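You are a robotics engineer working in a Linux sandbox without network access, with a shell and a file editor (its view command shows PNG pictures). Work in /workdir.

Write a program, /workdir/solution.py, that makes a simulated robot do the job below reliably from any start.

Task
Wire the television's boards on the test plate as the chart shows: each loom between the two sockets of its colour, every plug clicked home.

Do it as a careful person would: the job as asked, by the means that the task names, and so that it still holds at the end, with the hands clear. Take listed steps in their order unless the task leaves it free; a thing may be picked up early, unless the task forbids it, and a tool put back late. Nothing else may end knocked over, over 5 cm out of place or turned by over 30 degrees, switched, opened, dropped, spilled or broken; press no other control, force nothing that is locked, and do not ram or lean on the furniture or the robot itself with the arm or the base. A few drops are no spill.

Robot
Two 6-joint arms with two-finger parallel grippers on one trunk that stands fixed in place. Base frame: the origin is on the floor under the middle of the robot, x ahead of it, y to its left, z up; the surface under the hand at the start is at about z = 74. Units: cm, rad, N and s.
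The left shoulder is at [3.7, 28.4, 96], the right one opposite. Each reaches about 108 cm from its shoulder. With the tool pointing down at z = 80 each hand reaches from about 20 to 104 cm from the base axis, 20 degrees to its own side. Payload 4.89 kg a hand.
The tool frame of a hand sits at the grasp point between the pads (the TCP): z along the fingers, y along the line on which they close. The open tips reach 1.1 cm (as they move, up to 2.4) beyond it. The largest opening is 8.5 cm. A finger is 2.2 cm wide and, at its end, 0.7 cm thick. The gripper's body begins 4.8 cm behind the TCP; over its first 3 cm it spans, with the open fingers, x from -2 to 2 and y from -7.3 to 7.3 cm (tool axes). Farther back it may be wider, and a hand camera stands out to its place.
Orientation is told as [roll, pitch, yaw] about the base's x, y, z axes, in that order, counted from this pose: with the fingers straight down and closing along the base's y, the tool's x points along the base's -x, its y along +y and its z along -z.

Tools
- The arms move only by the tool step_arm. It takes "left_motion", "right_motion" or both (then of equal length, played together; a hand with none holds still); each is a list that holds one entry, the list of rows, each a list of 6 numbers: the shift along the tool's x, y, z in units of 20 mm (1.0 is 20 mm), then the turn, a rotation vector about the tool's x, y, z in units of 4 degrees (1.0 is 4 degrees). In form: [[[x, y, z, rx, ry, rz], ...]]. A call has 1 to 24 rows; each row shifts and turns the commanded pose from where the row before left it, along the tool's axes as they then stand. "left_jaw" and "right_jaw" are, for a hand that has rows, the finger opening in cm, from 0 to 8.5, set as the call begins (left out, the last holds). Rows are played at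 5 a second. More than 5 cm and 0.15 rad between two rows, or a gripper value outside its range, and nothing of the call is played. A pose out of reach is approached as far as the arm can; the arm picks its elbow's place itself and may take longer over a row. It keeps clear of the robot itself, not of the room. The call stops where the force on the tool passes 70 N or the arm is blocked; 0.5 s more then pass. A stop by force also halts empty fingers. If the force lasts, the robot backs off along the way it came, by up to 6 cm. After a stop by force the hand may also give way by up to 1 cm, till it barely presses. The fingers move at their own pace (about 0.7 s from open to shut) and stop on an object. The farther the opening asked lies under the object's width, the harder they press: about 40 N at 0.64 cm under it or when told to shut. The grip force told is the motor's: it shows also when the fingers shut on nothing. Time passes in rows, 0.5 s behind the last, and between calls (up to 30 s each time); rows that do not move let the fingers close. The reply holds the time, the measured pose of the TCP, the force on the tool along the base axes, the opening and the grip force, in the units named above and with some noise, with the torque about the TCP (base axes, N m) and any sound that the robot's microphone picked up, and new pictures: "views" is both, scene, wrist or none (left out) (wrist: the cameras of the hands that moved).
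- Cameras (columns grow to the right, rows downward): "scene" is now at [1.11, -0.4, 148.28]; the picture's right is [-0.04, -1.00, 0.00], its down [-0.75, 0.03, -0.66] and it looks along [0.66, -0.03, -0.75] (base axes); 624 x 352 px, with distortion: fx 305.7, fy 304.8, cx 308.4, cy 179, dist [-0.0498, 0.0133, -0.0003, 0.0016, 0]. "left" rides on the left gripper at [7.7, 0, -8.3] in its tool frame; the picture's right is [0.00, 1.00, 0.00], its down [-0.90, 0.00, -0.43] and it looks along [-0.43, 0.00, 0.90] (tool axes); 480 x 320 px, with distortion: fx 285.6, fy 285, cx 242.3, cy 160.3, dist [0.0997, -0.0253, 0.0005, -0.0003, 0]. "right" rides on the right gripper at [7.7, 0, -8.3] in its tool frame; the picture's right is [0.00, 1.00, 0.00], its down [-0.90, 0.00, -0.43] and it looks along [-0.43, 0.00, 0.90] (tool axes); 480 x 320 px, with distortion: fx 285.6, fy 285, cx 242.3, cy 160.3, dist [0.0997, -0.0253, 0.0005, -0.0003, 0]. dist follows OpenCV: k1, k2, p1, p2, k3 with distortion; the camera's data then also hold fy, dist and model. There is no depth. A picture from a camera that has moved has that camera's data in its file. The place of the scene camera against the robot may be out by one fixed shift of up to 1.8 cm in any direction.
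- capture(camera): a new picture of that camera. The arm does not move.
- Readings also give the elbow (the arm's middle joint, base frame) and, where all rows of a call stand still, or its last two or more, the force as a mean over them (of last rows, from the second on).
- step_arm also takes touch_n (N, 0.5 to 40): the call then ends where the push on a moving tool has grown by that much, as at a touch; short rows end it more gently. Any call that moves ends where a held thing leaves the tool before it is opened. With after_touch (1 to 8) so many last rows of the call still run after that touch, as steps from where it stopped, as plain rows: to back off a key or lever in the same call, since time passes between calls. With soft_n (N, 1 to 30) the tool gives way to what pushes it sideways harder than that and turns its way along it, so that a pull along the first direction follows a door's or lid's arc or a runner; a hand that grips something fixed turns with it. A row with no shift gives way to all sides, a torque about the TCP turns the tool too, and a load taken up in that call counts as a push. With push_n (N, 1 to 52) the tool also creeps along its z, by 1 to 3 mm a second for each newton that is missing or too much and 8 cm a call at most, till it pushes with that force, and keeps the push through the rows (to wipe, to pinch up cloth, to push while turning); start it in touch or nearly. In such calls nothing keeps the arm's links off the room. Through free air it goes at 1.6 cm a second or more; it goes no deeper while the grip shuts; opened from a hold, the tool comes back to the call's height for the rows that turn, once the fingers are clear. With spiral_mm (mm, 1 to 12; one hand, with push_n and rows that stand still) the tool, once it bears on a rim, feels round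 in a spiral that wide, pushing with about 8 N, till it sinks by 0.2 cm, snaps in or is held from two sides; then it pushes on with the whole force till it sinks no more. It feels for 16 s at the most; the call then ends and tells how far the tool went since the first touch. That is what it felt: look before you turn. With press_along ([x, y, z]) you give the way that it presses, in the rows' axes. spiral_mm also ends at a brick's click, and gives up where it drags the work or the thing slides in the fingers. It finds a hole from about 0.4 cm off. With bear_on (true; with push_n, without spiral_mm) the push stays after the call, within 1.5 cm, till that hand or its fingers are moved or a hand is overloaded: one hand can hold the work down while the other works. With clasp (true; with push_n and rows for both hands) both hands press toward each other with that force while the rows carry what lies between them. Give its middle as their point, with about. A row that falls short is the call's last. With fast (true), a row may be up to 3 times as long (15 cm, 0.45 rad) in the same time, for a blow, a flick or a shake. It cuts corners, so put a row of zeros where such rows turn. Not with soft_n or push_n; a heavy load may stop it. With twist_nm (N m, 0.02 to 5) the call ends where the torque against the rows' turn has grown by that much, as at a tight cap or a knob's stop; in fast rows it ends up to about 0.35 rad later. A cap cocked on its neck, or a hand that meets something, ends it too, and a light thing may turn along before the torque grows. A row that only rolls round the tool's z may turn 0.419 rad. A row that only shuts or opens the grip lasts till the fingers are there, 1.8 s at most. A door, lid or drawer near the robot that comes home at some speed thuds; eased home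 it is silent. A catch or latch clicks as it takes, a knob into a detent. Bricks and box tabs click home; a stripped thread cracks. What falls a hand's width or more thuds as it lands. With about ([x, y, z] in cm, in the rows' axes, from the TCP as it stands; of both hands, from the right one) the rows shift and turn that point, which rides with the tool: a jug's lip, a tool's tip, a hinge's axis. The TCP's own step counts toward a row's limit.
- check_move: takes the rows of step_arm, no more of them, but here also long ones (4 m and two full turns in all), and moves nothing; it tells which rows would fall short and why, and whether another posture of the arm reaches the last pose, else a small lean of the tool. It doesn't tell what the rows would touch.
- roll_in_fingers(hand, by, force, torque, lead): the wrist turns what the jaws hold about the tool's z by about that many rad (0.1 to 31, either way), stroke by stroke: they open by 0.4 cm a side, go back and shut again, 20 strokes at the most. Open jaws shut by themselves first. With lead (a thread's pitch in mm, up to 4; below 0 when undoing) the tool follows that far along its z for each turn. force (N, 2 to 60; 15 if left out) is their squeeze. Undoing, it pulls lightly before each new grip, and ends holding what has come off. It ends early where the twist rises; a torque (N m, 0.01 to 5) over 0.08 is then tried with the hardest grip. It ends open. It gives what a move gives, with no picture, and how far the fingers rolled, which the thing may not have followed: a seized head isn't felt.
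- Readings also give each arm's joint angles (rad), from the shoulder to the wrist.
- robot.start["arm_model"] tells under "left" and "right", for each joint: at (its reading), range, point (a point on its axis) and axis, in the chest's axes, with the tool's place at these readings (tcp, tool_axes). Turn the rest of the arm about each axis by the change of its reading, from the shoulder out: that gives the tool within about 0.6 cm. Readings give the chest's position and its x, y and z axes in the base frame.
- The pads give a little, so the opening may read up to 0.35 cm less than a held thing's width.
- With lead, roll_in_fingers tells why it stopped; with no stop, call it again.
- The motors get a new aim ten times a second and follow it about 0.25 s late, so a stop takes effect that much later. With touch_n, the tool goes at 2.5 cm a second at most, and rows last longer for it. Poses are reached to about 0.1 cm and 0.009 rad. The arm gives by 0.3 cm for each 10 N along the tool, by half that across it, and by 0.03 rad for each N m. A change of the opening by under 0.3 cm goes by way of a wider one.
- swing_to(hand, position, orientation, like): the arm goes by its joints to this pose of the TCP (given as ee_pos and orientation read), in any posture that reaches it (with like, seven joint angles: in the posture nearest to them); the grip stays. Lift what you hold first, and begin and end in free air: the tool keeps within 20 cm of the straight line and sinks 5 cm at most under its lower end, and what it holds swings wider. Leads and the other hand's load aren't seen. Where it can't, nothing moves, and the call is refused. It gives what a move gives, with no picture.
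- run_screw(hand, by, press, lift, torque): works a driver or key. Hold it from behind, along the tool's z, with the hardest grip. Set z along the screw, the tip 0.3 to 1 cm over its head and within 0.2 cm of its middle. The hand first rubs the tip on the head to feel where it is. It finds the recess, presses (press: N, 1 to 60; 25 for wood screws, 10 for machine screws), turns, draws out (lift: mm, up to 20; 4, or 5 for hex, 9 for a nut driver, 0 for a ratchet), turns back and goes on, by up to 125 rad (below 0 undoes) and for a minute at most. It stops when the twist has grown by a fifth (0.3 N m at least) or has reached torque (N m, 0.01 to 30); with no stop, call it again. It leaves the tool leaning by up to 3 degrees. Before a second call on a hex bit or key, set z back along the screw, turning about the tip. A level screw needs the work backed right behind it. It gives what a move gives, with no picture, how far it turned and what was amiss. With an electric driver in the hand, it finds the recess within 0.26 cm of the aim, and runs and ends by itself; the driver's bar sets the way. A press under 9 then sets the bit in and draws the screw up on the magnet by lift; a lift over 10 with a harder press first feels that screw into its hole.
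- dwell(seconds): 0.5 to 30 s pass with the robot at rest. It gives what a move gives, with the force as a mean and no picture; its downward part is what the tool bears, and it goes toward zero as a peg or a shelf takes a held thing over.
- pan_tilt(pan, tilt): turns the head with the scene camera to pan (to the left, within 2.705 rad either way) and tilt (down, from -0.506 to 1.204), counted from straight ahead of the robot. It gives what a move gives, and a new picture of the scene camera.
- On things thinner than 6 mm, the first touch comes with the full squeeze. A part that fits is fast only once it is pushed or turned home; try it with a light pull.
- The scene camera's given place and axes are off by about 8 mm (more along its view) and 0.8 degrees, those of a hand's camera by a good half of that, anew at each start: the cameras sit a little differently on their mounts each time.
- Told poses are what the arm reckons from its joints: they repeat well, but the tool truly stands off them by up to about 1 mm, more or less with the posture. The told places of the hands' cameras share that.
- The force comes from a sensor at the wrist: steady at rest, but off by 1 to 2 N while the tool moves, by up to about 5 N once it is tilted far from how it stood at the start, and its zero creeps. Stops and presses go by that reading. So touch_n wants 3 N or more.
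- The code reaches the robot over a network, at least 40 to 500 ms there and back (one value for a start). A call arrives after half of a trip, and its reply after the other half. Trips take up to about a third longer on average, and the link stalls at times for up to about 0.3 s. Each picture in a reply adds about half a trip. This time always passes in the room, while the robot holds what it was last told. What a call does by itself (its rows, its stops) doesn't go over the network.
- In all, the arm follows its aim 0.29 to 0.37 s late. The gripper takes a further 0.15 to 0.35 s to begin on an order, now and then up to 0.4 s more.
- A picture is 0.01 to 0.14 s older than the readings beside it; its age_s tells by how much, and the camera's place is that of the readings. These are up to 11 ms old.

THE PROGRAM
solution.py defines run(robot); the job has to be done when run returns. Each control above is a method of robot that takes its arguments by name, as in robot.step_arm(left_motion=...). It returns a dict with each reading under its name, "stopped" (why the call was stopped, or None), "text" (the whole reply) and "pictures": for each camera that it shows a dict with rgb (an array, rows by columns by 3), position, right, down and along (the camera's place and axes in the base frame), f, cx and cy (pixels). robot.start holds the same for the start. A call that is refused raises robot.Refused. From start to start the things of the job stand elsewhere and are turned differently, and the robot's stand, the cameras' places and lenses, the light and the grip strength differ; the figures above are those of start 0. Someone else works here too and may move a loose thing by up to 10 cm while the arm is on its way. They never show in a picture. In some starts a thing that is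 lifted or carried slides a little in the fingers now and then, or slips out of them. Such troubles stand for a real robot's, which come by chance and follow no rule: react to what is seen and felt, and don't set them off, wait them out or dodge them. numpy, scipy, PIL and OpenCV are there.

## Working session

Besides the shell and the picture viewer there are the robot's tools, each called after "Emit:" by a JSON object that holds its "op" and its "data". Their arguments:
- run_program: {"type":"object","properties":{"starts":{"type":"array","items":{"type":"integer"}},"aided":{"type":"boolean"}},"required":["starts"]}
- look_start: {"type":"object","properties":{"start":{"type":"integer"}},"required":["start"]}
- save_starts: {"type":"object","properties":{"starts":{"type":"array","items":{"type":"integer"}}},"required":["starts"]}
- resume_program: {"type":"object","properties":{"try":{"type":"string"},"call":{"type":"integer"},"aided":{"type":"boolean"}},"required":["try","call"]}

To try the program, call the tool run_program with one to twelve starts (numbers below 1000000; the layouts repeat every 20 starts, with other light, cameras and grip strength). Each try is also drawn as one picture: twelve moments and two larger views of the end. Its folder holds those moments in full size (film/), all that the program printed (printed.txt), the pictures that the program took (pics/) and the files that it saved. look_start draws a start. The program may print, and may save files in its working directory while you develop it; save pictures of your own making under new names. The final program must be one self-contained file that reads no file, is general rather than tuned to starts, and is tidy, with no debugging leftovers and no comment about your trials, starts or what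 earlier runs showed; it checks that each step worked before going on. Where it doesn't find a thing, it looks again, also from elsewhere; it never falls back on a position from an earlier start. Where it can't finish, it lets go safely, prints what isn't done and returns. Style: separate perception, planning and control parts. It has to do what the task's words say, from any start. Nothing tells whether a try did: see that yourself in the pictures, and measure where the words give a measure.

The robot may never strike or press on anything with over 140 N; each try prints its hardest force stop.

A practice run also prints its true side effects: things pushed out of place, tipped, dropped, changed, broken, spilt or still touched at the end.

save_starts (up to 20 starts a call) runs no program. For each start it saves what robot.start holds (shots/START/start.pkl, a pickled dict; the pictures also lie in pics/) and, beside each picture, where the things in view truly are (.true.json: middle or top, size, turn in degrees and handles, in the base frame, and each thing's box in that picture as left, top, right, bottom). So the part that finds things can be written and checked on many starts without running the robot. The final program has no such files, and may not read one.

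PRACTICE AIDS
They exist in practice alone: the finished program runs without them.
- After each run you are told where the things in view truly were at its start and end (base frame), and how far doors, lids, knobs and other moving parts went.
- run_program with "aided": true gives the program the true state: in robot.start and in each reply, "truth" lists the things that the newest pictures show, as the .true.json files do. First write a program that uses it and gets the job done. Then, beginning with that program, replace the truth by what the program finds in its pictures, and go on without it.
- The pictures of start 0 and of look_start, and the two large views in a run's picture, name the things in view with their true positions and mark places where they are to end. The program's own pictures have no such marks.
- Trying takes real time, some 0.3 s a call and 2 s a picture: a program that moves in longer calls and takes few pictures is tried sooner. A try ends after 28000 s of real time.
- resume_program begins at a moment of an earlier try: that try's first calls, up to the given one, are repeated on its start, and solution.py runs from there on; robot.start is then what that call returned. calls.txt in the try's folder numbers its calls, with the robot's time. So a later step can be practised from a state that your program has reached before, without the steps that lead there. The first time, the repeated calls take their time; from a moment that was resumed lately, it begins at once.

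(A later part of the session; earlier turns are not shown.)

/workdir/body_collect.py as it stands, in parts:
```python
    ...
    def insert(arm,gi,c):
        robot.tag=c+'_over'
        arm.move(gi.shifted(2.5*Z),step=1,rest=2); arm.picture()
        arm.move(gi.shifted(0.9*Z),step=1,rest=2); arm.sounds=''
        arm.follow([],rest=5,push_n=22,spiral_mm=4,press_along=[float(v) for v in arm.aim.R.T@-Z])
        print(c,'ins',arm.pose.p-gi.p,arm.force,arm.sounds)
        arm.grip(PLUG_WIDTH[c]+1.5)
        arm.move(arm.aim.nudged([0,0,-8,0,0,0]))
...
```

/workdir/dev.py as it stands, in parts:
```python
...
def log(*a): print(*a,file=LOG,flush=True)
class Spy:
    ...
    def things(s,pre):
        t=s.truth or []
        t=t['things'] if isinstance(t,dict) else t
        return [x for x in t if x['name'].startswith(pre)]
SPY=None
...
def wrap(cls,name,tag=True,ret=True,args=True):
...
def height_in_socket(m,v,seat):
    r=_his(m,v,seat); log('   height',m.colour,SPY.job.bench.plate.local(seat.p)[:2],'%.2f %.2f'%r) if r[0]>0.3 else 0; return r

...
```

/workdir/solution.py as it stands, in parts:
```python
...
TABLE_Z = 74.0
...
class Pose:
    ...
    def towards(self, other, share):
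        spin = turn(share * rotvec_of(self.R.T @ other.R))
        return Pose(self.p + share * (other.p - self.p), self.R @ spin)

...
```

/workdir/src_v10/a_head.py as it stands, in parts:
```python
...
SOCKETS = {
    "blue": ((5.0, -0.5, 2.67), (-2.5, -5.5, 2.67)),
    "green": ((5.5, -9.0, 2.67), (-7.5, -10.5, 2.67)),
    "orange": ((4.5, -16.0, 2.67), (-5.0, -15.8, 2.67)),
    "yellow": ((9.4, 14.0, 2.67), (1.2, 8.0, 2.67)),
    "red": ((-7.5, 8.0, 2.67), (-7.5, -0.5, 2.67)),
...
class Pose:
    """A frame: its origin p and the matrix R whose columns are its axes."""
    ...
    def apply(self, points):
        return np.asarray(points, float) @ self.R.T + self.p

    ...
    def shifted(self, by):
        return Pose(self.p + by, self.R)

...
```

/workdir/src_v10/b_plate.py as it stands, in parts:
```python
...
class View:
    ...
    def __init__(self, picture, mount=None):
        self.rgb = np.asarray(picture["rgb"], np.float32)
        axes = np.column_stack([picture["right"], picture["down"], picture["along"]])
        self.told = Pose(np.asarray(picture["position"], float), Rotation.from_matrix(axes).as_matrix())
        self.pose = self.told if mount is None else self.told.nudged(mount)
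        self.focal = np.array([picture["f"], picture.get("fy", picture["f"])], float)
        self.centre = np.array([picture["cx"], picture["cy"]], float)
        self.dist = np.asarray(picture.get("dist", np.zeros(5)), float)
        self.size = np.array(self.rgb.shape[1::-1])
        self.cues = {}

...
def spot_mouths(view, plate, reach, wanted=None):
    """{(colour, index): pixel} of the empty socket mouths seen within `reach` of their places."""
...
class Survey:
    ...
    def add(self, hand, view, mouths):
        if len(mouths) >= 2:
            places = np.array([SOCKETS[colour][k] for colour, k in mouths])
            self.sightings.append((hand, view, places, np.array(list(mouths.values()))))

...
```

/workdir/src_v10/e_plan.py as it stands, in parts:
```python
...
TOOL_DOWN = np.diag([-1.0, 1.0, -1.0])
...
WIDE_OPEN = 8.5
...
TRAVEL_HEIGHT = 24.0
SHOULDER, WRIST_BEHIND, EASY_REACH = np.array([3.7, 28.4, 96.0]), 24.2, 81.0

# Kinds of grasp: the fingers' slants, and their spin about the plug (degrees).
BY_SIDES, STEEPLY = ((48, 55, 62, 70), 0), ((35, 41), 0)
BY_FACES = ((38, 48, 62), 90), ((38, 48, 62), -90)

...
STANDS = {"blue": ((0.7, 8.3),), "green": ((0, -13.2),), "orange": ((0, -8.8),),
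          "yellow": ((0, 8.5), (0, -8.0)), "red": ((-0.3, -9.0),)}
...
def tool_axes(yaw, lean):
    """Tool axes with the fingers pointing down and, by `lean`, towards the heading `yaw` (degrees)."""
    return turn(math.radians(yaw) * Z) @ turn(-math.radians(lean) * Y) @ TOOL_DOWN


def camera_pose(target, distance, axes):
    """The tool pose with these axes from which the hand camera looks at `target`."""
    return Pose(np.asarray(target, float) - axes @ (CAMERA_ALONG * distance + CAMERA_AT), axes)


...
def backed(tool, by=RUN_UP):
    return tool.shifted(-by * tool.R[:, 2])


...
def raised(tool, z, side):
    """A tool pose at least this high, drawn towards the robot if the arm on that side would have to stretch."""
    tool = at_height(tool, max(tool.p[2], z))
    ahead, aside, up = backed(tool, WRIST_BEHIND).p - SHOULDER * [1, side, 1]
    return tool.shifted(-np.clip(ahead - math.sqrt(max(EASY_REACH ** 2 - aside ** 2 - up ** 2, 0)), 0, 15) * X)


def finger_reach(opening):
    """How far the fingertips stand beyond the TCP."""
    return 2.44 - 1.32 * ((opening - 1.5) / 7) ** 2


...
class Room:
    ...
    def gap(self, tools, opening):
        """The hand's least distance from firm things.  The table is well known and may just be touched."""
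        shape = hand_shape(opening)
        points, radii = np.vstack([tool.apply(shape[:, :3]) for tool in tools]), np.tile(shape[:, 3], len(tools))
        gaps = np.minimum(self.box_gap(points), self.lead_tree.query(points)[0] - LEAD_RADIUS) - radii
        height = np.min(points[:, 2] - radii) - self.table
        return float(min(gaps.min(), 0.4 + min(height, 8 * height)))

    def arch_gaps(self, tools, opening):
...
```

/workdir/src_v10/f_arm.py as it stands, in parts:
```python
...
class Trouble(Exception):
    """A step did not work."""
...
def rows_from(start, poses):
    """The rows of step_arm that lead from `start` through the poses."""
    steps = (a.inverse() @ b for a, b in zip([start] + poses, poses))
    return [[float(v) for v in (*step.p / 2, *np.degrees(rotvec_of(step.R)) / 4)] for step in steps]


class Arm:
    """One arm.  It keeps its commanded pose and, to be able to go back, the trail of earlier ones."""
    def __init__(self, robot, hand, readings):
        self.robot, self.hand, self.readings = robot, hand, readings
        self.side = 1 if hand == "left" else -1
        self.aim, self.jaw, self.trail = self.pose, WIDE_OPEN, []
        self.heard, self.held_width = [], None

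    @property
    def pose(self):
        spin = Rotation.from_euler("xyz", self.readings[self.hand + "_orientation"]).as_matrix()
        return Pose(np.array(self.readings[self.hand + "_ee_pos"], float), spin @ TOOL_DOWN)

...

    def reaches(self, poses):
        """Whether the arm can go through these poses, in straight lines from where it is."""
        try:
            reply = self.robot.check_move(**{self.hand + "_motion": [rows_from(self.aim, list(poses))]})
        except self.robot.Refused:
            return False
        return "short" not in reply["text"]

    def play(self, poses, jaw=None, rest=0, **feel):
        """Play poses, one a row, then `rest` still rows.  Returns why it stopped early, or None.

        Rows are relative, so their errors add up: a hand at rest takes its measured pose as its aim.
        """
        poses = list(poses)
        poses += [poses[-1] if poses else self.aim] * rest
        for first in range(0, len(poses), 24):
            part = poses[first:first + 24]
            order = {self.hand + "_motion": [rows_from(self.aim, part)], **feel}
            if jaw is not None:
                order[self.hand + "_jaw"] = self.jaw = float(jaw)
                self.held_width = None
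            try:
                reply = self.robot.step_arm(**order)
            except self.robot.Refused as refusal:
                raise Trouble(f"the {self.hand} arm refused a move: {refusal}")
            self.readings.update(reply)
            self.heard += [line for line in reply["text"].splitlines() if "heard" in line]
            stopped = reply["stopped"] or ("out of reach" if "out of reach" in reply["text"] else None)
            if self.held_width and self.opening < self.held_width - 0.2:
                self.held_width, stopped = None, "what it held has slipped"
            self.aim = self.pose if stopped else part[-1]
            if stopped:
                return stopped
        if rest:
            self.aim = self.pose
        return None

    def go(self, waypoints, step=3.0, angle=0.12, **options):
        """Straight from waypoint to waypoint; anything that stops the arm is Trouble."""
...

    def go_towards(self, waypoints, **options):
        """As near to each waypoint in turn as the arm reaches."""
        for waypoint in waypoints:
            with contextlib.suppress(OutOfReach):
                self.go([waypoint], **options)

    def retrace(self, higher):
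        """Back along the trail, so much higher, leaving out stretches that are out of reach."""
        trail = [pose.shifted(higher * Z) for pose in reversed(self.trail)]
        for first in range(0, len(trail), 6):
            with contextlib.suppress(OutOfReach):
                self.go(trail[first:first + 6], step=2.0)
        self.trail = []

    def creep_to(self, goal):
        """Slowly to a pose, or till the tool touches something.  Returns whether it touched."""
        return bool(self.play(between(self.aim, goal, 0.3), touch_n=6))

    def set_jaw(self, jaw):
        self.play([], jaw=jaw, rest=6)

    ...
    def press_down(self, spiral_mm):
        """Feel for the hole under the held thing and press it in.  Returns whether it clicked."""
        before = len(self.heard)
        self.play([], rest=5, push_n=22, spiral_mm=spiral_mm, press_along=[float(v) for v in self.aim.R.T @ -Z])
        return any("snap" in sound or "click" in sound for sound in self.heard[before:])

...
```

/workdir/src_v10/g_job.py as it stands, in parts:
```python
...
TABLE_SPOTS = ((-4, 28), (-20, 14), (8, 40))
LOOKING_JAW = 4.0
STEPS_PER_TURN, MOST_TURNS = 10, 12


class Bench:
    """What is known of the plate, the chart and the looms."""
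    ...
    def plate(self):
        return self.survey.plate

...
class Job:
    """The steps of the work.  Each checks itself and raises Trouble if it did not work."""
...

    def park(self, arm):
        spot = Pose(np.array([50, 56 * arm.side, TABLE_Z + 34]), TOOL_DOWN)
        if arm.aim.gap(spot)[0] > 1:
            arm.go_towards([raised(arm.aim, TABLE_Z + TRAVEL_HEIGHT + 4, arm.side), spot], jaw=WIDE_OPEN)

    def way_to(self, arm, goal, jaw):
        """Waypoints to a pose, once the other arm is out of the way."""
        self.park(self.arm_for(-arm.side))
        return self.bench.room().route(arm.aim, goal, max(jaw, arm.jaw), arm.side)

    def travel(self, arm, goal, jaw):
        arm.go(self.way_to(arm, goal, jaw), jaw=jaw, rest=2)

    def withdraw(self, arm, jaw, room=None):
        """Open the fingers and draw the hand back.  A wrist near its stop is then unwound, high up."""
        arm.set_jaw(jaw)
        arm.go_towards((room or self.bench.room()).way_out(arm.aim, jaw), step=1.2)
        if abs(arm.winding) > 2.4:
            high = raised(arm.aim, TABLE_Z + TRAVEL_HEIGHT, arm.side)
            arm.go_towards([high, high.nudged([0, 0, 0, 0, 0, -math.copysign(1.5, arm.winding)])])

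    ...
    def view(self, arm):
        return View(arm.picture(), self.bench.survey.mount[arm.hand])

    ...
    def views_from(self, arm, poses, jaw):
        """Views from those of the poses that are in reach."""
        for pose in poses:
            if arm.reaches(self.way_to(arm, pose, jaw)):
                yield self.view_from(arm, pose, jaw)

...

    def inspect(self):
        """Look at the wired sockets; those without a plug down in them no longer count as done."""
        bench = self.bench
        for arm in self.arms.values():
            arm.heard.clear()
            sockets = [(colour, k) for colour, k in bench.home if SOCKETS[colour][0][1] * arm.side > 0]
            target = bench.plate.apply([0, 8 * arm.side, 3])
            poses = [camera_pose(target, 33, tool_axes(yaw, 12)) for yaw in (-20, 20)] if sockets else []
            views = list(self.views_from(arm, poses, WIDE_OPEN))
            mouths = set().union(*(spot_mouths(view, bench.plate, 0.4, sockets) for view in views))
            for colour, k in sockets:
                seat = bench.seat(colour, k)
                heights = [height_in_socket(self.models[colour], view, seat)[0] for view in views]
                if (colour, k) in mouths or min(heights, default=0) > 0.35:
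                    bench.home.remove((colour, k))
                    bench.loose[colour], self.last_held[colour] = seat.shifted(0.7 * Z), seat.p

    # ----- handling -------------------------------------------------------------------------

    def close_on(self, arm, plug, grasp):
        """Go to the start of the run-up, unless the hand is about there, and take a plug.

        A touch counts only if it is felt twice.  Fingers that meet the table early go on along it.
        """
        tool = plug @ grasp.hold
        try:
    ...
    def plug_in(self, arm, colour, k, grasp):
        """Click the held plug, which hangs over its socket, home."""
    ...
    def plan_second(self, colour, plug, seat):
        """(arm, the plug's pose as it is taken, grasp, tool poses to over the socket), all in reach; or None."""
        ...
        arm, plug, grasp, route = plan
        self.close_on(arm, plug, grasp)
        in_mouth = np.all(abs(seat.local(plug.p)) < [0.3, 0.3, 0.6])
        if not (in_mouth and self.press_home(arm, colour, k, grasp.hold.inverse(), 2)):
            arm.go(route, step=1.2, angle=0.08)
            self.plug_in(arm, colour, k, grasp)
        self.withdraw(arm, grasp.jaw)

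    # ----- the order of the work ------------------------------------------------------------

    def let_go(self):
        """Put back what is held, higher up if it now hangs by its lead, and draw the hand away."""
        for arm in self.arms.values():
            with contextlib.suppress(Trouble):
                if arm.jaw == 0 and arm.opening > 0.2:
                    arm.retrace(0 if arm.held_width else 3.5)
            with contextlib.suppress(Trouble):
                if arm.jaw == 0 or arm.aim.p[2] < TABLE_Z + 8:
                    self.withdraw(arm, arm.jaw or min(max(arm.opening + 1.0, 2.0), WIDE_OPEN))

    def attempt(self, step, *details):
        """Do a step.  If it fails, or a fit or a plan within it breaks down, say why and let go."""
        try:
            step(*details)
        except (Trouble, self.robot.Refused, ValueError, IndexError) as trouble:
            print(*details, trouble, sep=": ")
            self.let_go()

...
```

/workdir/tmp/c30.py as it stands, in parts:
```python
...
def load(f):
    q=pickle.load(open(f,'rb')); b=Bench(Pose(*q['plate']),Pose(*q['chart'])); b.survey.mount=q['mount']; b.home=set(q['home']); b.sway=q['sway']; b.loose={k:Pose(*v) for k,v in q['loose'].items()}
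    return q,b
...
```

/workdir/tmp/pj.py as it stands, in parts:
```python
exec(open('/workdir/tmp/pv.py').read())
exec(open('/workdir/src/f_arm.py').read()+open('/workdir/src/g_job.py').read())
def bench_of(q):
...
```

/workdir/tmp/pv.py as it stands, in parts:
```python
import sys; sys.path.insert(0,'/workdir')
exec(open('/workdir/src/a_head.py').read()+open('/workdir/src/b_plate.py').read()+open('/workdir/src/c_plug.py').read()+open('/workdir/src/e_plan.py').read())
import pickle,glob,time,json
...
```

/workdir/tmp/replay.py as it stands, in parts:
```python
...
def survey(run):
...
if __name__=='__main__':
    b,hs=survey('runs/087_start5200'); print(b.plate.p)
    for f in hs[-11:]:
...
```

```bash
cd /workdir && python3 - <<'E'
import re
p='src/e_plan.py'; s=open(p).read()
s=s.replace('''SHOULDER, WRIST_BEHIND, EASY_REACH = np.array([3.7, 28.4, 96.0]), 24.2, 81.0
''','''SHOULDER, WRIST_BEHIND, EASY_REACH = np.array([3.7, 28.4, 96.0]), 24.2, 81.0
# The left arm swings about this upright axis, its wrist so far inside the plane of its links.
SWING_AXIS, WRIST_INSIDE = np.array([6.0, 42.0]), 13.4
WRIST_LINK, WRIST_RADIUS = 15.5, 4.3    # the link that stands out from the wrist, square to the tool
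''')
s=s.replace('''def finger_reach(opening):''','''def wrist_bottom(tool):
    """How low either arm's wrist link comes; it swings under the wrist as the fingers point away from the shoulder."""
    wrist, fingers, drops = backed(tool, WRIST_BEHIND).p, tool.R[:, 2], []
    for side in (-1, 1):
        ahead, aside = wrist[:2] - SWING_AXIS * [1, side]
        heading = math.atan2(aside, ahead) + side * math.asin(min(WRIST_INSIDE / math.hypot(ahead, aside), 1))
        swing = math.atan2(fingers[0] * math.cos(heading) + fingers[1] * math.sin(heading), -fingers[2])
        drops.append(WRIST_LINK * math.sin(swing) + WRIST_RADIUS * abs(math.cos(swing)))
    return wrist[2] - max(drops)


def finger_reach(opening):''')
open(p,'w').write(s)

p='src/g_job.py'; s=open(p).read()
old=s[s.index('    def inspect(self):'):s.index('    # ----- handling')]
new='''    def inspect(self):
        """Look at the wired sockets.  Empty ones no longer count as done; a plug that stands high is pressed again."""
        bench = self.bench
        for arm in self.arms.values():
            arm.heard.clear()
            sockets = [(colour, k) for colour, k in bench.home if SOCKETS[colour][0][1] * arm.side > 0]
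            target = bench.plate.apply([0, 8 * arm.side, 3])
            poses = [camera_pose(target, 33, tool_axes(yaw, 12)) for yaw in (-20, 20)] if sockets else []
            views = list(self.views_from(arm, poses, WIDE_OPEN))
            mouths = set().union(*(spot_mouths(view, bench.plate, 0.4, sockets) for view in views))
            for colour, k in sockets:
                seat, empty = bench.seat(colour, k), (colour, k) in mouths
                heights = [height_in_socket(self.models[colour], view, seat)[0] for view in views]
                if empty or min(heights, default=0) > STANDS_HIGH:
                    bench.home.remove((colour, k))
                    bench.loose[colour], self.last_held[colour] = seat.shifted(0.3 * Z), seat.p
                    if not empty:
                        self.attempt(self.press_again, colour, k)

'''
s=s.replace(old,new)
s=s.replace('''LOOKING_JAW = 4.0
''','''LOOKING_JAW = 4.0
STANDS_HIGH = 0.35  # a plug that is seen this far above its seat may not be home
''')
s=s.replace('''    # ----- the order of the work''','''    def press_again(self, colour, k):
        """Take a plug where it stands in its socket and press it down.  If it stays high, plug it in anew."""
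        seat = self.bench.seat(colour, k)
        plan = self.plan_second(colour, self.bench.loose[colour], seat)
        if not plan:
            raise Trouble("the plug cannot be taken in its socket")
        arm, plug, grasp, route = plan
        self.close_on(arm, plug, grasp)
        if arm.press_down(2) or height_in_socket(self.models[colour], self.view(arm), seat)[0] <= STANDS_HIGH:
            self.bench.home.add((colour, k))
        else:
            arm.go(route, step=1.2, angle=0.08)
            self.plug_in(arm, colour, k, grasp)
        self.withdraw(arm, grasp.jaw)

    # ----- the order of the work''')
open(p,'w').write(s)
E
./build.sh
cat > tmp/low.py <<'E'
import sys; sys.path.insert(0,'tmp')
from replay import *
rows=[]
for f in glob.glob('runs/08[567]_*/pics/*.json')+glob.glob('runs/07[56]_*/pics/*.json'):
    if 'scene' in f or 'true' in f: continue
    d=json.load(open(f)); r,dn,a=map(np.array,(d['right'],d['down'],d['along']))
    x=-0.902*dn-0.431*a; z=-0.431*dn+0.902*a
    t=S.Pose(np.array(d['position'])-7.7*x+8.3*z,np.column_stack([x,r,z]))
    g=S.backed(t,-7) if S.backed(t,-7).p[2]>74.3 and t.p[2]>80.1 or t.p[2]<80 and S.backed(t,-7).p[2]>74.3 else t
    rows.append((S.wrist_bottom(g),S.wrist_bottom(t),f[5:],t.p.round(1),z.round(2),x.round(2)))
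rows.sort(key=lambda r:r[0]); print(len(rows))
for r in rows[:25]: print('%.1f %.1f'%r[:2],*r[2:])
E
python3 tmp/low.py
cat > tmp/x5200.py <<'E'


def _state(job, tag):
    a = job.arms['right']
    log(tag, 'p', a.pose.p, 'z', a.pose.R[:, 2], 'x', a.pose.R[:, 0], 'joints', np.array(a.readings['right_joint angles']), 'force', a.force, 'bottom %.1f' % wrist_bottom(a.pose))
_play = Arm.play
VERBOSE = [False]
def _play2(self, *a, **k):
    r = _play(self, *a, **k)
    if VERBOSE[0]: _state(SPY.job, '   after play %s' % r)
    return r
Arm.play = _play2
def _do(self):
    st = pickle.loads(STATE)
    b = self.bench = Bench(Pose(*st['plate']), Pose(*st['chart']))
    b.survey.mount = st['mount']
    b.home = {(c, k) for c in SOCKETS for k in (0, 1)}
    b.sway = {c: math.copysign(1, STANDS[c][0][1]) for c in SOCKETS}
    for a in self.arms.values(): a.jaw = min(a.opening, 8.5)
    global STANDS_HIGH
    self.attempt(self.inspect)
    SPY.capture(camera='scene'); log('truth', [(x['name'], x['centre']) for x in SPY.things('green plug') + SPY.things('red plug')])
    if not any('press_again' in l for l in open('log.txt')):
        log('forcing'); b.home.remove(('green', 1)); b.loose['green'] = b.seat('green', 1).shifted(0.3 * Z)
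        self.attempt(self.press_again, 'green', 1)
    self.attempt(self.inspect)
    SPY.capture(camera='scene'); log('truth', [(x['name'], x['centre']) for x in SPY.things('green plug') + SPY.things('red plug')])
    log('--- pressing plugs that are home')
    for c, k in (('red', 1), ('blue', 0)):
        b.home.discard((c, k)); b.loose[c] = b.seat(c, k).shifted(0.3 * Z)
        self.attempt(self.press_again, c, k)
    self.attempt(self.inspect)
    SPY.capture(camera='scene'); log('truth', [(x['name'], x['centre']) for x in SPY.things('') if 'plug' in x['name']])
    log('--- the bad pose'); VERBOSE[0] = True
    arm = self.arms['right']
    self.travel(arm, Pose(*st['403']), 4.0)
    goal = Pose(*st['408'])
    way = self.way_to(arm, goal, 4.0); log('reaches', arm.reaches(way), [w.p for w in way])
    self.travel(arm, goal, 4.0)
    self.let_go()
    SPY.capture(camera='scene')
    for v in (Pose(*st['403']),):
        log(SPY.robot.check_move(right_motion=[rows_from(arm.aim, self.way_to(arm, v, 4.0))])['text'])
    log('parking')
Job.do = _do
wrap(Job, 'press_again')
E
python3 - <<'E'
import sys,pickle; sys.path.insert(0,'tmp')
from replay import *
b,hs=survey('runs/087_start5200')
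st=dict(plate=(b.plate.p.tolist(),b.plate.R.tolist()),chart=(b.chart.p.tolist(),b.chart.R.tolist()),mount={k:v.tolist() for k,v in b.survey.mount.items()})
for n in ('403','408'):
    d=json.load(open('runs/087_start5200/pics/%s_right.json'%n)); r,dn,a=map(np.array,(d['right'],d['down'],d['along']))
    x=-0.902*dn-0.431*a; z=-0.431*dn+0.902*a
    st[n]=((np.array(d['position'])-7.7*x+8.3*z).tolist(),S.Rotation.from_matrix(np.column_stack([x,r,z])).as_matrix().tolist())
s=open('tmp/x5200.py').read().replace("st = pickle.loads(STATE)","st = %r\n    st = {k: ({h: np.array(m) for h, m in v.items()} if k == 'mount' else [np.array(u) for u in v]) for k, v in st.items()}"%st)
open('tmp/x5200.py','w').write(s)
E
./build.sh dev.py tmp/x5200.py; sed -n 320,333p runs/087_start5200/calls.txt
```

```text
3596
70.2 72.4 087_start5200/pics/408_right.json [ 59.4 -16.   81. ] [ 0.79 -0.52 -0.31] [ 0.35 -0.02  0.94]
76.8 82.4 085_start230/pics/244_left.json [43.1 15.8 80.1] [ 0.44 -0.69 -0.57] [ 0.3  -0.48  0.82]
78.7 83.3 075_start7300/pics/150_right.json [ 72.5 -28.5  81.9] [ 0.62 -0.43 -0.66] [-0.68  0.11 -0.72]
78.9 83.6 087_start200/pics/124_right.json [ 71.4 -29.2  81.8] [ 0.64 -0.38 -0.67] [-0.66  0.16 -0.73]
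79.1 83.8 075_start7300/pics/189_right.json [ 73.4 -28.9  82. ] [ 0.62 -0.41 -0.67] [-0.74 -0.01 -0.68]
79.4 84.2 086_start240/pics/123_right.json [ 71.9 -29.1  81.7] [ 0.61 -0.39 -0.69] [-0.68  0.19 -0.71]
80.1 86.6 086_start252/pics/092_right.json [ 55.7 -26.1  79.9] [ 0.4   0.72 -0.57] [0.28 0.5  0.82]
80.3 86.8 075_start172/pics/096_right.json [ 55.6 -26.1  80.2] [ 0.41  0.71 -0.57] [0.29 0.5  0.82]
80.4 85.4 087_start99/pics/124_right.json [ 62.6 -10.5  81.9] [ 0.65 -0.26 -0.71] [-0.74  0.01 -0.67]
80.4 86.9 076_start93/pics/038_right.json [ 56.3 -26.   80.3] [ 0.4   0.71 -0.57] [0.28 0.5  0.82]
80.5 87.0 086_start253/pics/038_right.json [ 56.  -26.1  80.3] [ 0.4   0.71 -0.58] [0.29 0.5  0.82]
80.7 86.4 076_start94/pics/200_left.json [71.6 27.8 80.2] [ 0.36 -0.74 -0.57] [ 0.25 -0.51  0.82]
80.7 85.7 075_start180/pics/130_right.json [ 71.9 -29.1  82.3] [ 0.6  -0.36 -0.72] [-0.72  0.15 -0.68]
80.8 86.0 087_start5200/pics/365_left.json [ 63.9 -11.5  81.3] [ 0.67  0.   -0.74] [-0.74 -0.   -0.67]
80.9 86.1 076_start200/pics/135_right.json [ 77.  -20.   81.7] [ 0.67  0.   -0.74] [-0.74 -0.   -0.67]
80.9 86.1 085_start220/pics/157_right.json [ 76.1 -27.1  81.7] [ 0.67  0.   -0.74] [-0.74 -0.01 -0.67]
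80.9 86.2 087_start66/pics/248_left.json [75.9 13.  81.6] [ 0.67  0.01 -0.74] [-0.74  0.   -0.67]
81.0 86.2 085_start226/pics/251_left.json [75.9 12.9 81.6] [ 0.67  0.   -0.74] [-0.74 -0.   -0.67]
81.2 87.1 076_start218/pics/304_left.json [69.8 36.  80.2] [ 0.44 -0.69 -0.57] [ 0.31 -0.48  0.82]
81.2 87.2 086_start258/pics/276_left.json [69.9 36.  80.2] [ 0.44 -0.69 -0.57] [ 0.31 -0.48  0.82]
81.3 86.9 085_start230/pics/145_right.json [ 76.6 -33.7  80.3] [ 0.4   0.72 -0.57] [0.27 0.5  0.82]
81.3 87.2 087_start38/pics/295_left.json [69.8 36.1 80.4] [ 0.45 -0.69 -0.57] [ 0.31 -0.48  0.82]
81.4 87.3 087_start178/pics/279_left.json [69.7 36.2 80.3] [ 0.44 -0.69 -0.57] [ 0.31 -0.48  0.82]
81.4 86.5 086_start260/pics/123_right.json [ 72.2 -29.4  82.4] [ 0.58 -0.35 -0.73] [-0.74  0.15 -0.66]
81.4 87.4 075_start178/pics/290_left.json [69.7 36.  80.2] [ 0.44 -0.69 -0.58] [ 0.32 -0.48  0.82]
320 640.8 s step_arm
321 644.6 s step_arm
322 647.0 s step_arm
323 649.5 s step_arm
324 649.7 s check_move
325 652.1 s step_arm
326 652.3 s capture
327 652.5 s check_move
328 654.9 s step_arm
329 655.1 s capture
330 656.5 s step_arm
331 661.8 s step_arm
332 662.0 s check_move
333 666.2 s step_arm
```

```bash
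cd /workdir && python3 - <<'E'
p='src/e_plan.py'; s=open(p).read()
s=s.replace('''        return float(min(gaps.min(), 0.4 + min(height, 8 * height)))
''','''        wrist_height = min(map(wrist_bottom, tools)) - self.table
        return float(min(gaps.min(), 0.4 + min(height, 8 * height), wrist_height - 1.5))
''')
open(p,'w').write(s)
E
./build.sh dev.py tmp/x5200.py; grep -n "wrist_height" solution.py
```

```text
910:        wrist_height = min(map(wrist_bottom, tools)) - self.table
911:        return float(min(gaps.min(), 0.4 + min(height, 8 * height), wrist_height - 1.5))
```

Emit:
{"op": "resume_program", "data": {"try": "087_start5200", "call": 331, "aided": true}}

```text
start 5200: the program ran to its end; ended at 887 s after 97 calls; force stops 1, the hardest at 278 N; side effects: none; picture: runs/088_start5200/film.png
truly, at the start (base frame, cm): red loom middle [61.7, 23.3, 74.3]; red plug middle [61.9, 14.7, 74.5], turned -59.0 degrees; red plug middle [66.3, 16.0, 74.5], turned -121.0 degrees; yellow loom middle [75.0, 21.7, 74.3]; yellow plug middle [74.2, 13.1, 74.5], turned 69.0 degrees; yellow plug middle [78.7, 13.9, 74.5], turned 116.0 degrees; blue loom middle [70.9, -42.6, 74.3]; blue plug middle [68.6, -34.3, 74.5], turned 84.0 degrees; blue plug middle [73.2, -34.3, 74.5], turned 102.0 degrees; green loom middle [60.2, -30.0, 75.0]; green plug middle [53.9, -24.5, 74.5], turned 149.0 degrees; green plug middle [57.7, -21.9, 74.5], turned 164.0 degrees; orange loom middle [86.3, -47.6, 74.3]; orange plug middle [82.0, -40.2, 74.5], turned 26.0 degrees; orange plug middle [86.4, -39.0, 74.5], turned -101.0 degrees; screen cloth middle [85.9, 42.8, 75.3], its own corners [[74.1, 32.4, 74.1], [95.2, 32.4, 74.1], [96.9, 52.1, 74.4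], [75.1, 52.6, 74.2]], 43% lying open
truly, at the end (base frame, cm): red loom middle [66.2, -7.5, 85.4]; red plug middle [66.0, -3.0, 77.2], turned -179.0 degrees; red plug middle [66.0, -11.5, 77.3], turned -180.0 degrees; yellow loom middle [78.2, 1.6, 84.6]; yellow plug middle [74.7, -3.0, 77.3], turned -179.0 degrees; yellow plug middle [82.9, 3.0, 77.3], turned -180.0 degrees; blue loom middle [71.7, -17.5, 84.4]; blue plug middle [73.5, -19.3, 76.0], turned 173.0 degrees; blue plug middle [70.9, -16.6, 77.4], turned -180.0 degrees; green loom middle [72.5, -24.7, 83.5]; green plug middle [71.2, -31.1, 75.4], turned 124.0 degrees; green plug middle [78.8, -20.0, 77.4], turned 180.0 degrees; orange loom middle [73.6, -28.8, 84.7]; orange plug middle [68.5, -26.8, 77.2], turned 180.0 degrees; orange plug middle [78.0, -27.0, 77.3], turned 179.0 degrees
Not done, the looms: blue, green
```

```bash
cd /workdir && cp final_v10.py solution.py; cut -c1-420 runs/088_start5200/log.txt
```

```text
[0] inspect
   height green [-7.50 -10.50] 0.40 0.41
   height green [-7.50 -10.50] 0.60 0.36
[14] press_again green 1
[15] close_on right P([-7.50 -10.50 3.62] a[0 0 -1.00] n[-1.00 0 0]) G(slant62 at[0.25 0 0.01] play0.65 c0.06)
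   opening 1.52 off [-0.01 0 0.10]
   press (2,) False went [-0.30 -0.05 -0.22] force [-6.10 11.70 4.80] opening 1.48
   missing []
truth [('green plug', [66.0, -21.5, 77.2]), ('green plug', [79.0, -20.0, 77.3]), ('red plug', [66.0, -3.0, 77.2]), ('red plug', [66.0, -11.5, 77.4])]
[24] inspect
   missing []
truth [('green plug', [66.0, -21.5, 77.2]), ('green plug', [79.0, -20.0, 77.3]), ('red plug', [66.0, -3.0, 77.2]), ('red plug', [66.0, -11.5, 77.4])]
--- pressing plugs that are home
[41] press_again red 1
[44] close_on left P([-7.50 -0.50 3.62] a[0 0 -1.00] n[-1.00 0 0]) G(slant62 at[0.25 0 0.01] play0.65 c0.06)
   opening 2.41 off [0.03 -0.03 -0.03]
   press (2,) False went [0.17 -0.02 -0.07] force [-2.70 2.90 2.70] opening 2.41
   way_out 2 [-5.11 -0.05 2.81] tool z [0.43 0.01 -0.90]
[54] press_again blue 0
[57] close_on right P([5.00 -0.50 3.62] a[0 0 -1.00] n[-1.00 0 0]) G(slant62 at[0.25 0 0.01] play0.65 c0.06)
   opening 2.81 off [-0.09 0.01 0.01]
   press (2,) False went [-0.09 -0.09 -0.07] force [3.10 2.70 6.20] opening 2.81
   way_out 3 [-1.97 -8.03 1.00] tool z [0.50 0.01 -0.86]
      [68] ['heard: pop']
[68] inspect
      [69] ['heard: pop, thud, thud']
   height orange [4.50 -16.00] 0.80 0.41
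   height green [-7.50 -10.50] 0.80 0.38
   height green [-7.50 -10.50] 0.60 0.38
   height blue [5.00 -0.50] 0.80 0.17
   height blue [5.00 -0.50] 0.80 0.15
   missing [('blue', 0), ('green', 1)]
truth [('red plug', [66.0, -3.0, 77.2]), ('red plug', [66.0, -11.5, 77.3]), ('yellow plug', [74.7, -3.0, 77.3]), ('yellow plug', [82.9, 3.0, 77.3]), ('blue plug', [73.5, -19.3, 76.0]), ('blue plug', [70.9, -16.6, 77.4]), ('green plug', [71.2, -31.1, 75.4]), ('green plug', [78.8, -20.0, 77.4]), ('orange plug', [68.5, -26.8, 77.2]), ('orange plug', [78.0, -27.0, 77.3])]
--- the bad pose
   after play None p [59.67 -21.16 86.54] z [0.50 0.01 -0.87] x [-0.87 -0.01 -0.50] joints [0.17 0.36 0 2.22 3.09 1.65 0.14] force [-1.20 0.90 -1.60] bottom 96.2
reaches True [array([59.67, -21.16, 97.90]), array([59.44, -16.01, 97.90]), array([59.44, -16.01, 80.95])]
      [89] ['the right forearm leant on something, up to 19 N']
   after play None p [59.36 -16.04 81.07] z [0.79 -0.53 -0.31] x [0.35 -0.03 0.94] joints [0.58 0.99 0 1.95 3.81 2.64 -2.68] force [0.60 -0.60 -4.70] bottom 72.5
[89] let_go
      [90] ['the right forearm leant on something, up to 17 N']
   after play None p [59.36 -16.03 81.07] z [0.79 -0.53 -0.31] x [0.35 -0.03 0.94] joints [0.58 0.99 0 1.95 3.81 2.64 -2.68] force [0.20 -0.60 -4.10] bottom 72.5
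   way_out 2 [-2.60 2.40 4.63] tool z [0.79 -0.53 -0.31]
      [91] ['the right forearm leant on something, up to 16 N']
   after play None p [56.77 -13.64 85.54] z [0.79 -0.53 -0.31] x [0.35 -0.03 0.94] joints [0.65 0.86 0 2.00 3.65 2.69 -2.58] force [0.10 -1.20 -4.60] bottom 76.9
   after play None p [52.77 -11.02 87.10] z [0.79 -0.53 -0.31] x [0.35 -0.03 0.94] joints [0.74 0.79 0 2.05 3.46 2.75 -2.41] force [0.70 -1.10 -4.60] bottom 78.5
   after play None p [52.81 -10.89 97.92] z [0.79 -0.53 -0.31] x [0.35 -0.03 0.94] joints [0.75 0.52 0 2.06 3.21 2.75 -2.40] force [-0.10 -0.90 -4.80] bottom 89.4
      [94] ["right hand out of reach, approached as far as the arm can: row 2 (row 2: the arm would meet the robot's body; short by 0.0 cm and 0.105 rad)"]
   after play out of reach p [52.81 -10.90 97.90] z [0.80 -0.52 -0.31] x [0.28 -0.12 0.95] joints [0.75 0.53 0 2.06 3.24 2.75 -2.31] force [-0.40 -1.30 -5.00] bottom 89.2
right hand would fall short: row 1 (row 1: the arm would meet the robot's body; short by 16.7 cm and 2.827 rad; another posture of the arm reaches the last pose)
parking
[95] let_go
      [96] ["right hand out of reach, approached as far as the arm can: row 1 (row 1: the arm would meet the robot's body; short by 2.1 cm and 0.0 rad)", 'stopped in row 2 (right hand): the force on the tool passed its limit at 278 N (the readings are from after the stop); the commanded pose is now the measured one']
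   after play stopped in row 2 (right hand): the force on the tool passed its limit at 278 N (the readings are from after the stop); the commanded pose is now the measured one p [56.39 -11.91 100.86] z [0.74 -0.53 -0.42] x [0.35 -0.23 0.91] joints [0.67 0.42 0 1.98 2.94 2.63 -2.19] force [8.50 1.50 -25.50] bottom 95.2
real time 302 s
```

```bash
cd /workdir && grep -h "robot's body" runs/*/log.txt | grep -v "check:" | cut -c1-170 | sed 's/^ *//' | head -12; python3 - <<'E'
p='src/f_arm.py'; s=open(p).read()
old=s[s.index('    def reaches(self, poses):'):s.index('    def play(self')]
s=s.replace(old,'''    def forecast(self, poses):
        """What the robot says of going through these poses, in straight lines from where the arm is."""
        try:
            return self.robot.check_move(**{self.hand + "_motion": [rows_from(self.aim, list(poses))]})["text"]
        except self.robot.Refused:
            return "short"

    def reaches(self, poses):
        return "short" not in self.forecast(poses)

    def meets_robot(self, goal):
        return "meet the robot" in self.forecast([goal])

''')
old=s[s.index('    def go_towards(self'):s.index('    def retrace(self')]
s=s.replace(old,'''    def go_towards(self, waypoints, **options):
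        """As near to each waypoint in turn as the arm reaches, stopping well before it meets the robot."""
        for waypoint in waypoints:
            goals = (self.aim.towards(waypoint, share) for share in (1, 0.6, 0.3))
            goal = next((goal for goal in goals if not self.meets_robot(goal)), None)
            with contextlib.suppress(OutOfReach):
                if goal:
                    self.go([goal], **options)

    def swing_to(self, position):
        """By the joints, through free air, into the posture of the start with the fingers straight down."""
        try:
            reply = self.robot.swing_to(hand=self.hand, position=[float(v) for v in position],
                                        orientation=[0.0, 0.0, 0.0], like=self.first_joints)
        except self.robot.Refused as refusal:
            raise Trouble(f"the {self.hand} arm refused to swing: {refusal}")
        self.readings.update(reply)
        self.aim, self.trail = self.pose, []

''')
s=s.replace('''        self.heard, self.held_width = [], None
''','''        self.heard, self.held_width = [], None
        self.first_joints = [float(angle) for angle in readings[hand + "_joint angles"]]
''')
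open(p,'w').write(s)

p='src/g_job.py'; s=open(p).read()
old=s[s.index('    def park(self, arm):'):s.index('    def way_to(self')]
s=s.replace(old,'''    def park(self, arm):
        """Up and aside: in straight lines or, where the hand would meet its own arm, with a swing."""
        spot = parking_spot(arm.side)
        if arm.aim.gap(spot)[0] > 1:
            arm.go_towards([raised(arm.aim, TABLE_Z + TRAVEL_HEIGHT + 4, arm.side)], jaw=WIDE_OPEN)
            if arm.aim.p[2] > TABLE_Z + TRAVEL_HEIGHT - 1 and arm.meets_robot(spot):
                arm.swing_to(spot.p)
            arm.go_towards([spot], jaw=WIDE_OPEN)

''')
s=s.replace('''                    self.withdraw(arm, arm.jaw or min(max(arm.opening + 1.0, 2.0), WIDE_OPEN))
''','''                    self.withdraw(arm, arm.jaw or min(max(arm.opening + 1.0, 2.0), WIDE_OPEN))
                if arm.meets_robot(parking_spot(arm.side)):
                    self.park(arm)
''')
open(p,'w').write(s)

p='src/e_plan.py'; s=open(p).read()
s=s.replace('''def wrist_bottom(tool):''','''def parking_spot(side):
    return Pose(np.array([50, 56 * side, TABLE_Z + 34]), TOOL_DOWN)


def wrist_bottom(tool):''')
open(p,'w').write(s)

s=open('tmp/x5200.py').read()
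a=s.index("    global STANDS_HIGH"); b=s.index("    log('--- the bad pose')")
s=s[:a]+s[b:]
s=s.replace("    self.travel(arm, Pose(*st['403']), 4.0)\n","    self.travel(arm, Pose(*st['403']).shifted(11 * Z), 4.0)\n")
s=s.replace("goal = Pose(*st['408'])","goal = Pose(*st['408']).shifted(0.0 * Z)")
s=s.replace("    SPY.capture(camera='scene')\n","    _state(self, 'after let_go')\n")
open('tmp/x5200b.py','w').write(s)
E
./build.sh && cp solution.py final_v11.py && ./build.sh dev.py tmp/x5200b.py
```

```text
[94] ["right hand out of reach, approached as far as the arm can: row 2 (row 2: the arm would meet the robot's body; short by 0.0 cm and 0.105 rad)"]
right hand would fall short: row 1 (row 1: the arm would meet the robot's body; short by 16.7 cm and 2.827 rad; another posture of the arm reaches the last pose)
[96] ["right hand out of reach, approached as far as the arm can: row 1 (row 1: the arm would meet the robot's body; short by 2.1 cm and 0.0 rad)", 'stopped in row 
```

Emit:
{"op": "resume_program", "data": {"try": "087_start5200", "call": 331, "aided": true}}

```text
start 5200: the program ran to its end; ended at 692 s after 27 calls; force stops 1, the hardest at 208 N; side effects: none; picture: runs/089_start5200/film.png
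truly, at the start (base frame, cm): red loom middle [61.7, 23.3, 74.3]; red plug middle [61.9, 14.7, 74.5], turned -59.0 degrees; red plug middle [66.3, 16.0, 74.5], turned -121.0 degrees; yellow loom middle [75.0, 21.7, 74.3]; yellow plug middle [74.2, 13.1, 74.5], turned 69.0 degrees; yellow plug middle [78.7, 13.9, 74.5], turned 116.0 degrees; blue loom middle [70.9, -42.6, 74.3]; blue plug middle [68.6, -34.3, 74.5], turned 84.0 degrees; blue plug middle [73.2, -34.3, 74.5], turned 102.0 degrees; green loom middle [60.2, -30.0, 75.0]; green plug middle [53.9, -24.5, 74.5], turned 149.0 degrees; green plug middle [57.7, -21.9, 74.5], turned 164.0 degrees; orange loom middle [86.3, -47.6, 74.3]; orange plug middle [82.0, -40.2, 74.5], turned 26.0 degrees; orange plug middle [86.4, -39.0, 74.5], turned -101.0 degrees; screen cloth middle [85.9, 42.8, 75.3], its own corners [[74.1, 32.4, 74.1], [95.2, 32.4, 74.1], [96.9, 52.1, 74.4], [75.1, 52.6, 74.2]], 43% lying open
truly, at the end (base frame, cm): red loom middle [64.6, -8.7, 84.6]; red plug middle [66.0, -3.0, 77.2], turned -179.0 degrees; red plug middle [66.0, -11.6, 77.3], turned -180.0 degrees; yellow loom middle [78.2, 1.6, 84.6]; yellow plug middle [74.7, -3.0, 77.3], turned -179.0 degrees; yellow plug middle [82.9, 3.0, 77.3], turned -180.0 degrees; blue loom middle [74.1, -11.9, 84.4]; blue plug middle [78.5, -11.5, 77.2], turned 180.0 degrees; blue plug middle [71.0, -16.5, 77.3], turned -179.0 degrees; green loom middle [72.9, -22.0, 84.6]; green plug middle [66.1, -21.6, 77.4], turned -180.0 degrees; green plug middle [79.0, -20.0, 77.3], turned 179.0 degrees; orange loom middle [73.5, -28.6, 84.8]; orange plug middle [68.5, -26.8, 77.2], turned 180.0 degrees; orange plug middle [78.0, -27.0, 77.3],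 turned 179.0 degrees; wiring chart middle [101.7, -21.3, 87.3], turned -91.0 degrees
All five looms are wired.
```

```bash
cd /workdir && cp final_v10.py solution.py; cut -c1-330 runs/089_start5200/log.txt
```

```text
--- the bad pose
   after play None p [59.59 -21.12 97.56] z [0.50 0.01 -0.87] x [-0.87 0 -0.50] joints [0.17 0.12 0 2.12 2.76 1.65 0.15] force [-0.90 0.50 -2.60] bottom 107.2
reaches True [array([59.59, -21.12, 97.90]), array([59.44, -16.01, 97.90]), array([59.44, -16.01, 80.95])]
      [4] ['the right forearm leant on something, up to 35 N', 'hardest press of base, trunk or arm so far: 34 N']
   after play None p [59.49 -16.04 81.22] z [0.80 -0.52 -0.31] x [0.34 -0.02 0.94] joints [0.58 0.99 0 1.94 3.83 2.63 -2.70] force [0.30 -0.40 -4.10] bottom 72.5
[4] let_go
      [6] ['the right forearm leant on something, up to 30 N', 'hardest press of base, trunk or arm so far: 34 N']
   after play None p [59.50 -16.03 81.21] z [0.80 -0.52 -0.31] x [0.34 -0.02 0.94] joints [0.58 0.99 0 1.95 3.83 2.63 -2.70] force [0.40 -0.30 -4.20] bottom 72.5
   way_out 2 [-2.62 2.40 4.62] tool z [0.80 -0.52 -0.31]
      [8] ['the right forearm leant on something, up to 26 N', 'hardest press of base, trunk or arm so far: 34 N']
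   after play None p [56.86 -13.70 85.56] z [0.80 -0.52 -0.31] x [0.35 -0.02 0.94] joints [0.65 0.87 0 2.00 3.67 2.68 -2.60] force [0.50 -1.60 -5.30] bottom 76.9
      [10] ['hardest press of base, trunk or arm so far: 34 N']
   after play None p [52.86 -11.06 87.10] z [0.80 -0.52 -0.31] x [0.35 -0.02 0.94] joints [0.74 0.79 0 2.05 3.49 2.75 -2.44] force [1.40 -1.00 -4.60] bottom 78.5
      [12] ['hardest press of base, trunk or arm so far: 34 N']
   after play None p [52.88 -11.03 97.75] z [0.79 -0.52 -0.31] x [0.35 -0.02 0.94] joints [0.74 0.53 0 2.06 3.25 2.75 -2.43] force [0 -0.90 -4.30] bottom 89.2
      [13] check: right hand would fall short: row 1 (row 1: the arm would meet the robot's body; short by 0.0 cm and 1.344 rad; another posture of the arm reaches the last pose)
      [14] check: right hand would fall short: row 1 (row 1: the arm would meet the robot's body; short by 0.0 cm and 0.733 rad; another posture of the arm reaches the last pose)
      [15] check: right hand would fall short: row 1 (row 1: the arm would meet the robot's body; short by 0.0 cm and 0.297 rad; no clear posture reaches the last pose from here;
      [16] check: right hand would fall short: row 1 (row 1: the arm would meet the robot's body; short by 45.1 cm and 2.758 rad; another posture of the arm reaches the last pose
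      [18] ['hardest press of base, trunk or arm so far: 34 N']
   after play None p [53.59 -11.02 101.45] z [0.78 -0.53 -0.33] x [0.37 -0.02 0.93] joints [0.73 0.44 0 2.03 3.08 2.73 -2.41] force [28.10 10.70 -10.50] bottom 93.3
      [19] check: right hand would fall short: row 1 (row 1: the arm would meet the robot's body; short by 45.4 cm and 2.81 rad; another posture of the arm reaches the last pose)
      [22] ["right hand out of reach, approached as far as the arm can: row 1 (row 1: the arm would meet the robot's body; short by 1.8 cm and 0.105 rad)", 'hardest press of base, trunk or arm so far: 34 N']
   after play out of reach p [54.56 -11.67 101.27] z [0.76 -0.54 -0.36] x [0.42 -0.01 0.91] joints [0.71 0.43 0 2.02 3.00 2.71 -2.41] force [18.50 -7.30 -5.00] bottom 93.9
after let_go p [54.56 -11.67 101.27] z [0.76 -0.54 -0.36] x [0.42 -0.01 0.91] joints [0.71 0.43 0 2.02 3.00 2.71 -2.41] force [18.50 -7.30 -5.00] bottom 93.9
every row is in reach
parking
[22] let_go
      [26] ['hardest press of base, trunk or arm so far: 34 N', 'stopped in row 1 (right hand): the force on the tool passed its limit at 208 N (the readings are from after the stop); the commanded pose is now the measured one']
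   after play stopped in row 1 (right hand): the force on the tool passed its limit at 208 N (the readings are from after the stop); the commanded pose is now the measured one p [68.43 -12.46 88.30] z [0.54 -0.83 -0.14] x [0.33 0.06 0.94] joints [0.59 0.90 0 1.53 2.31 3.00 -1.76] force [73.30 -48.00 -77.50] bottom 75.6
real time 32 s
```

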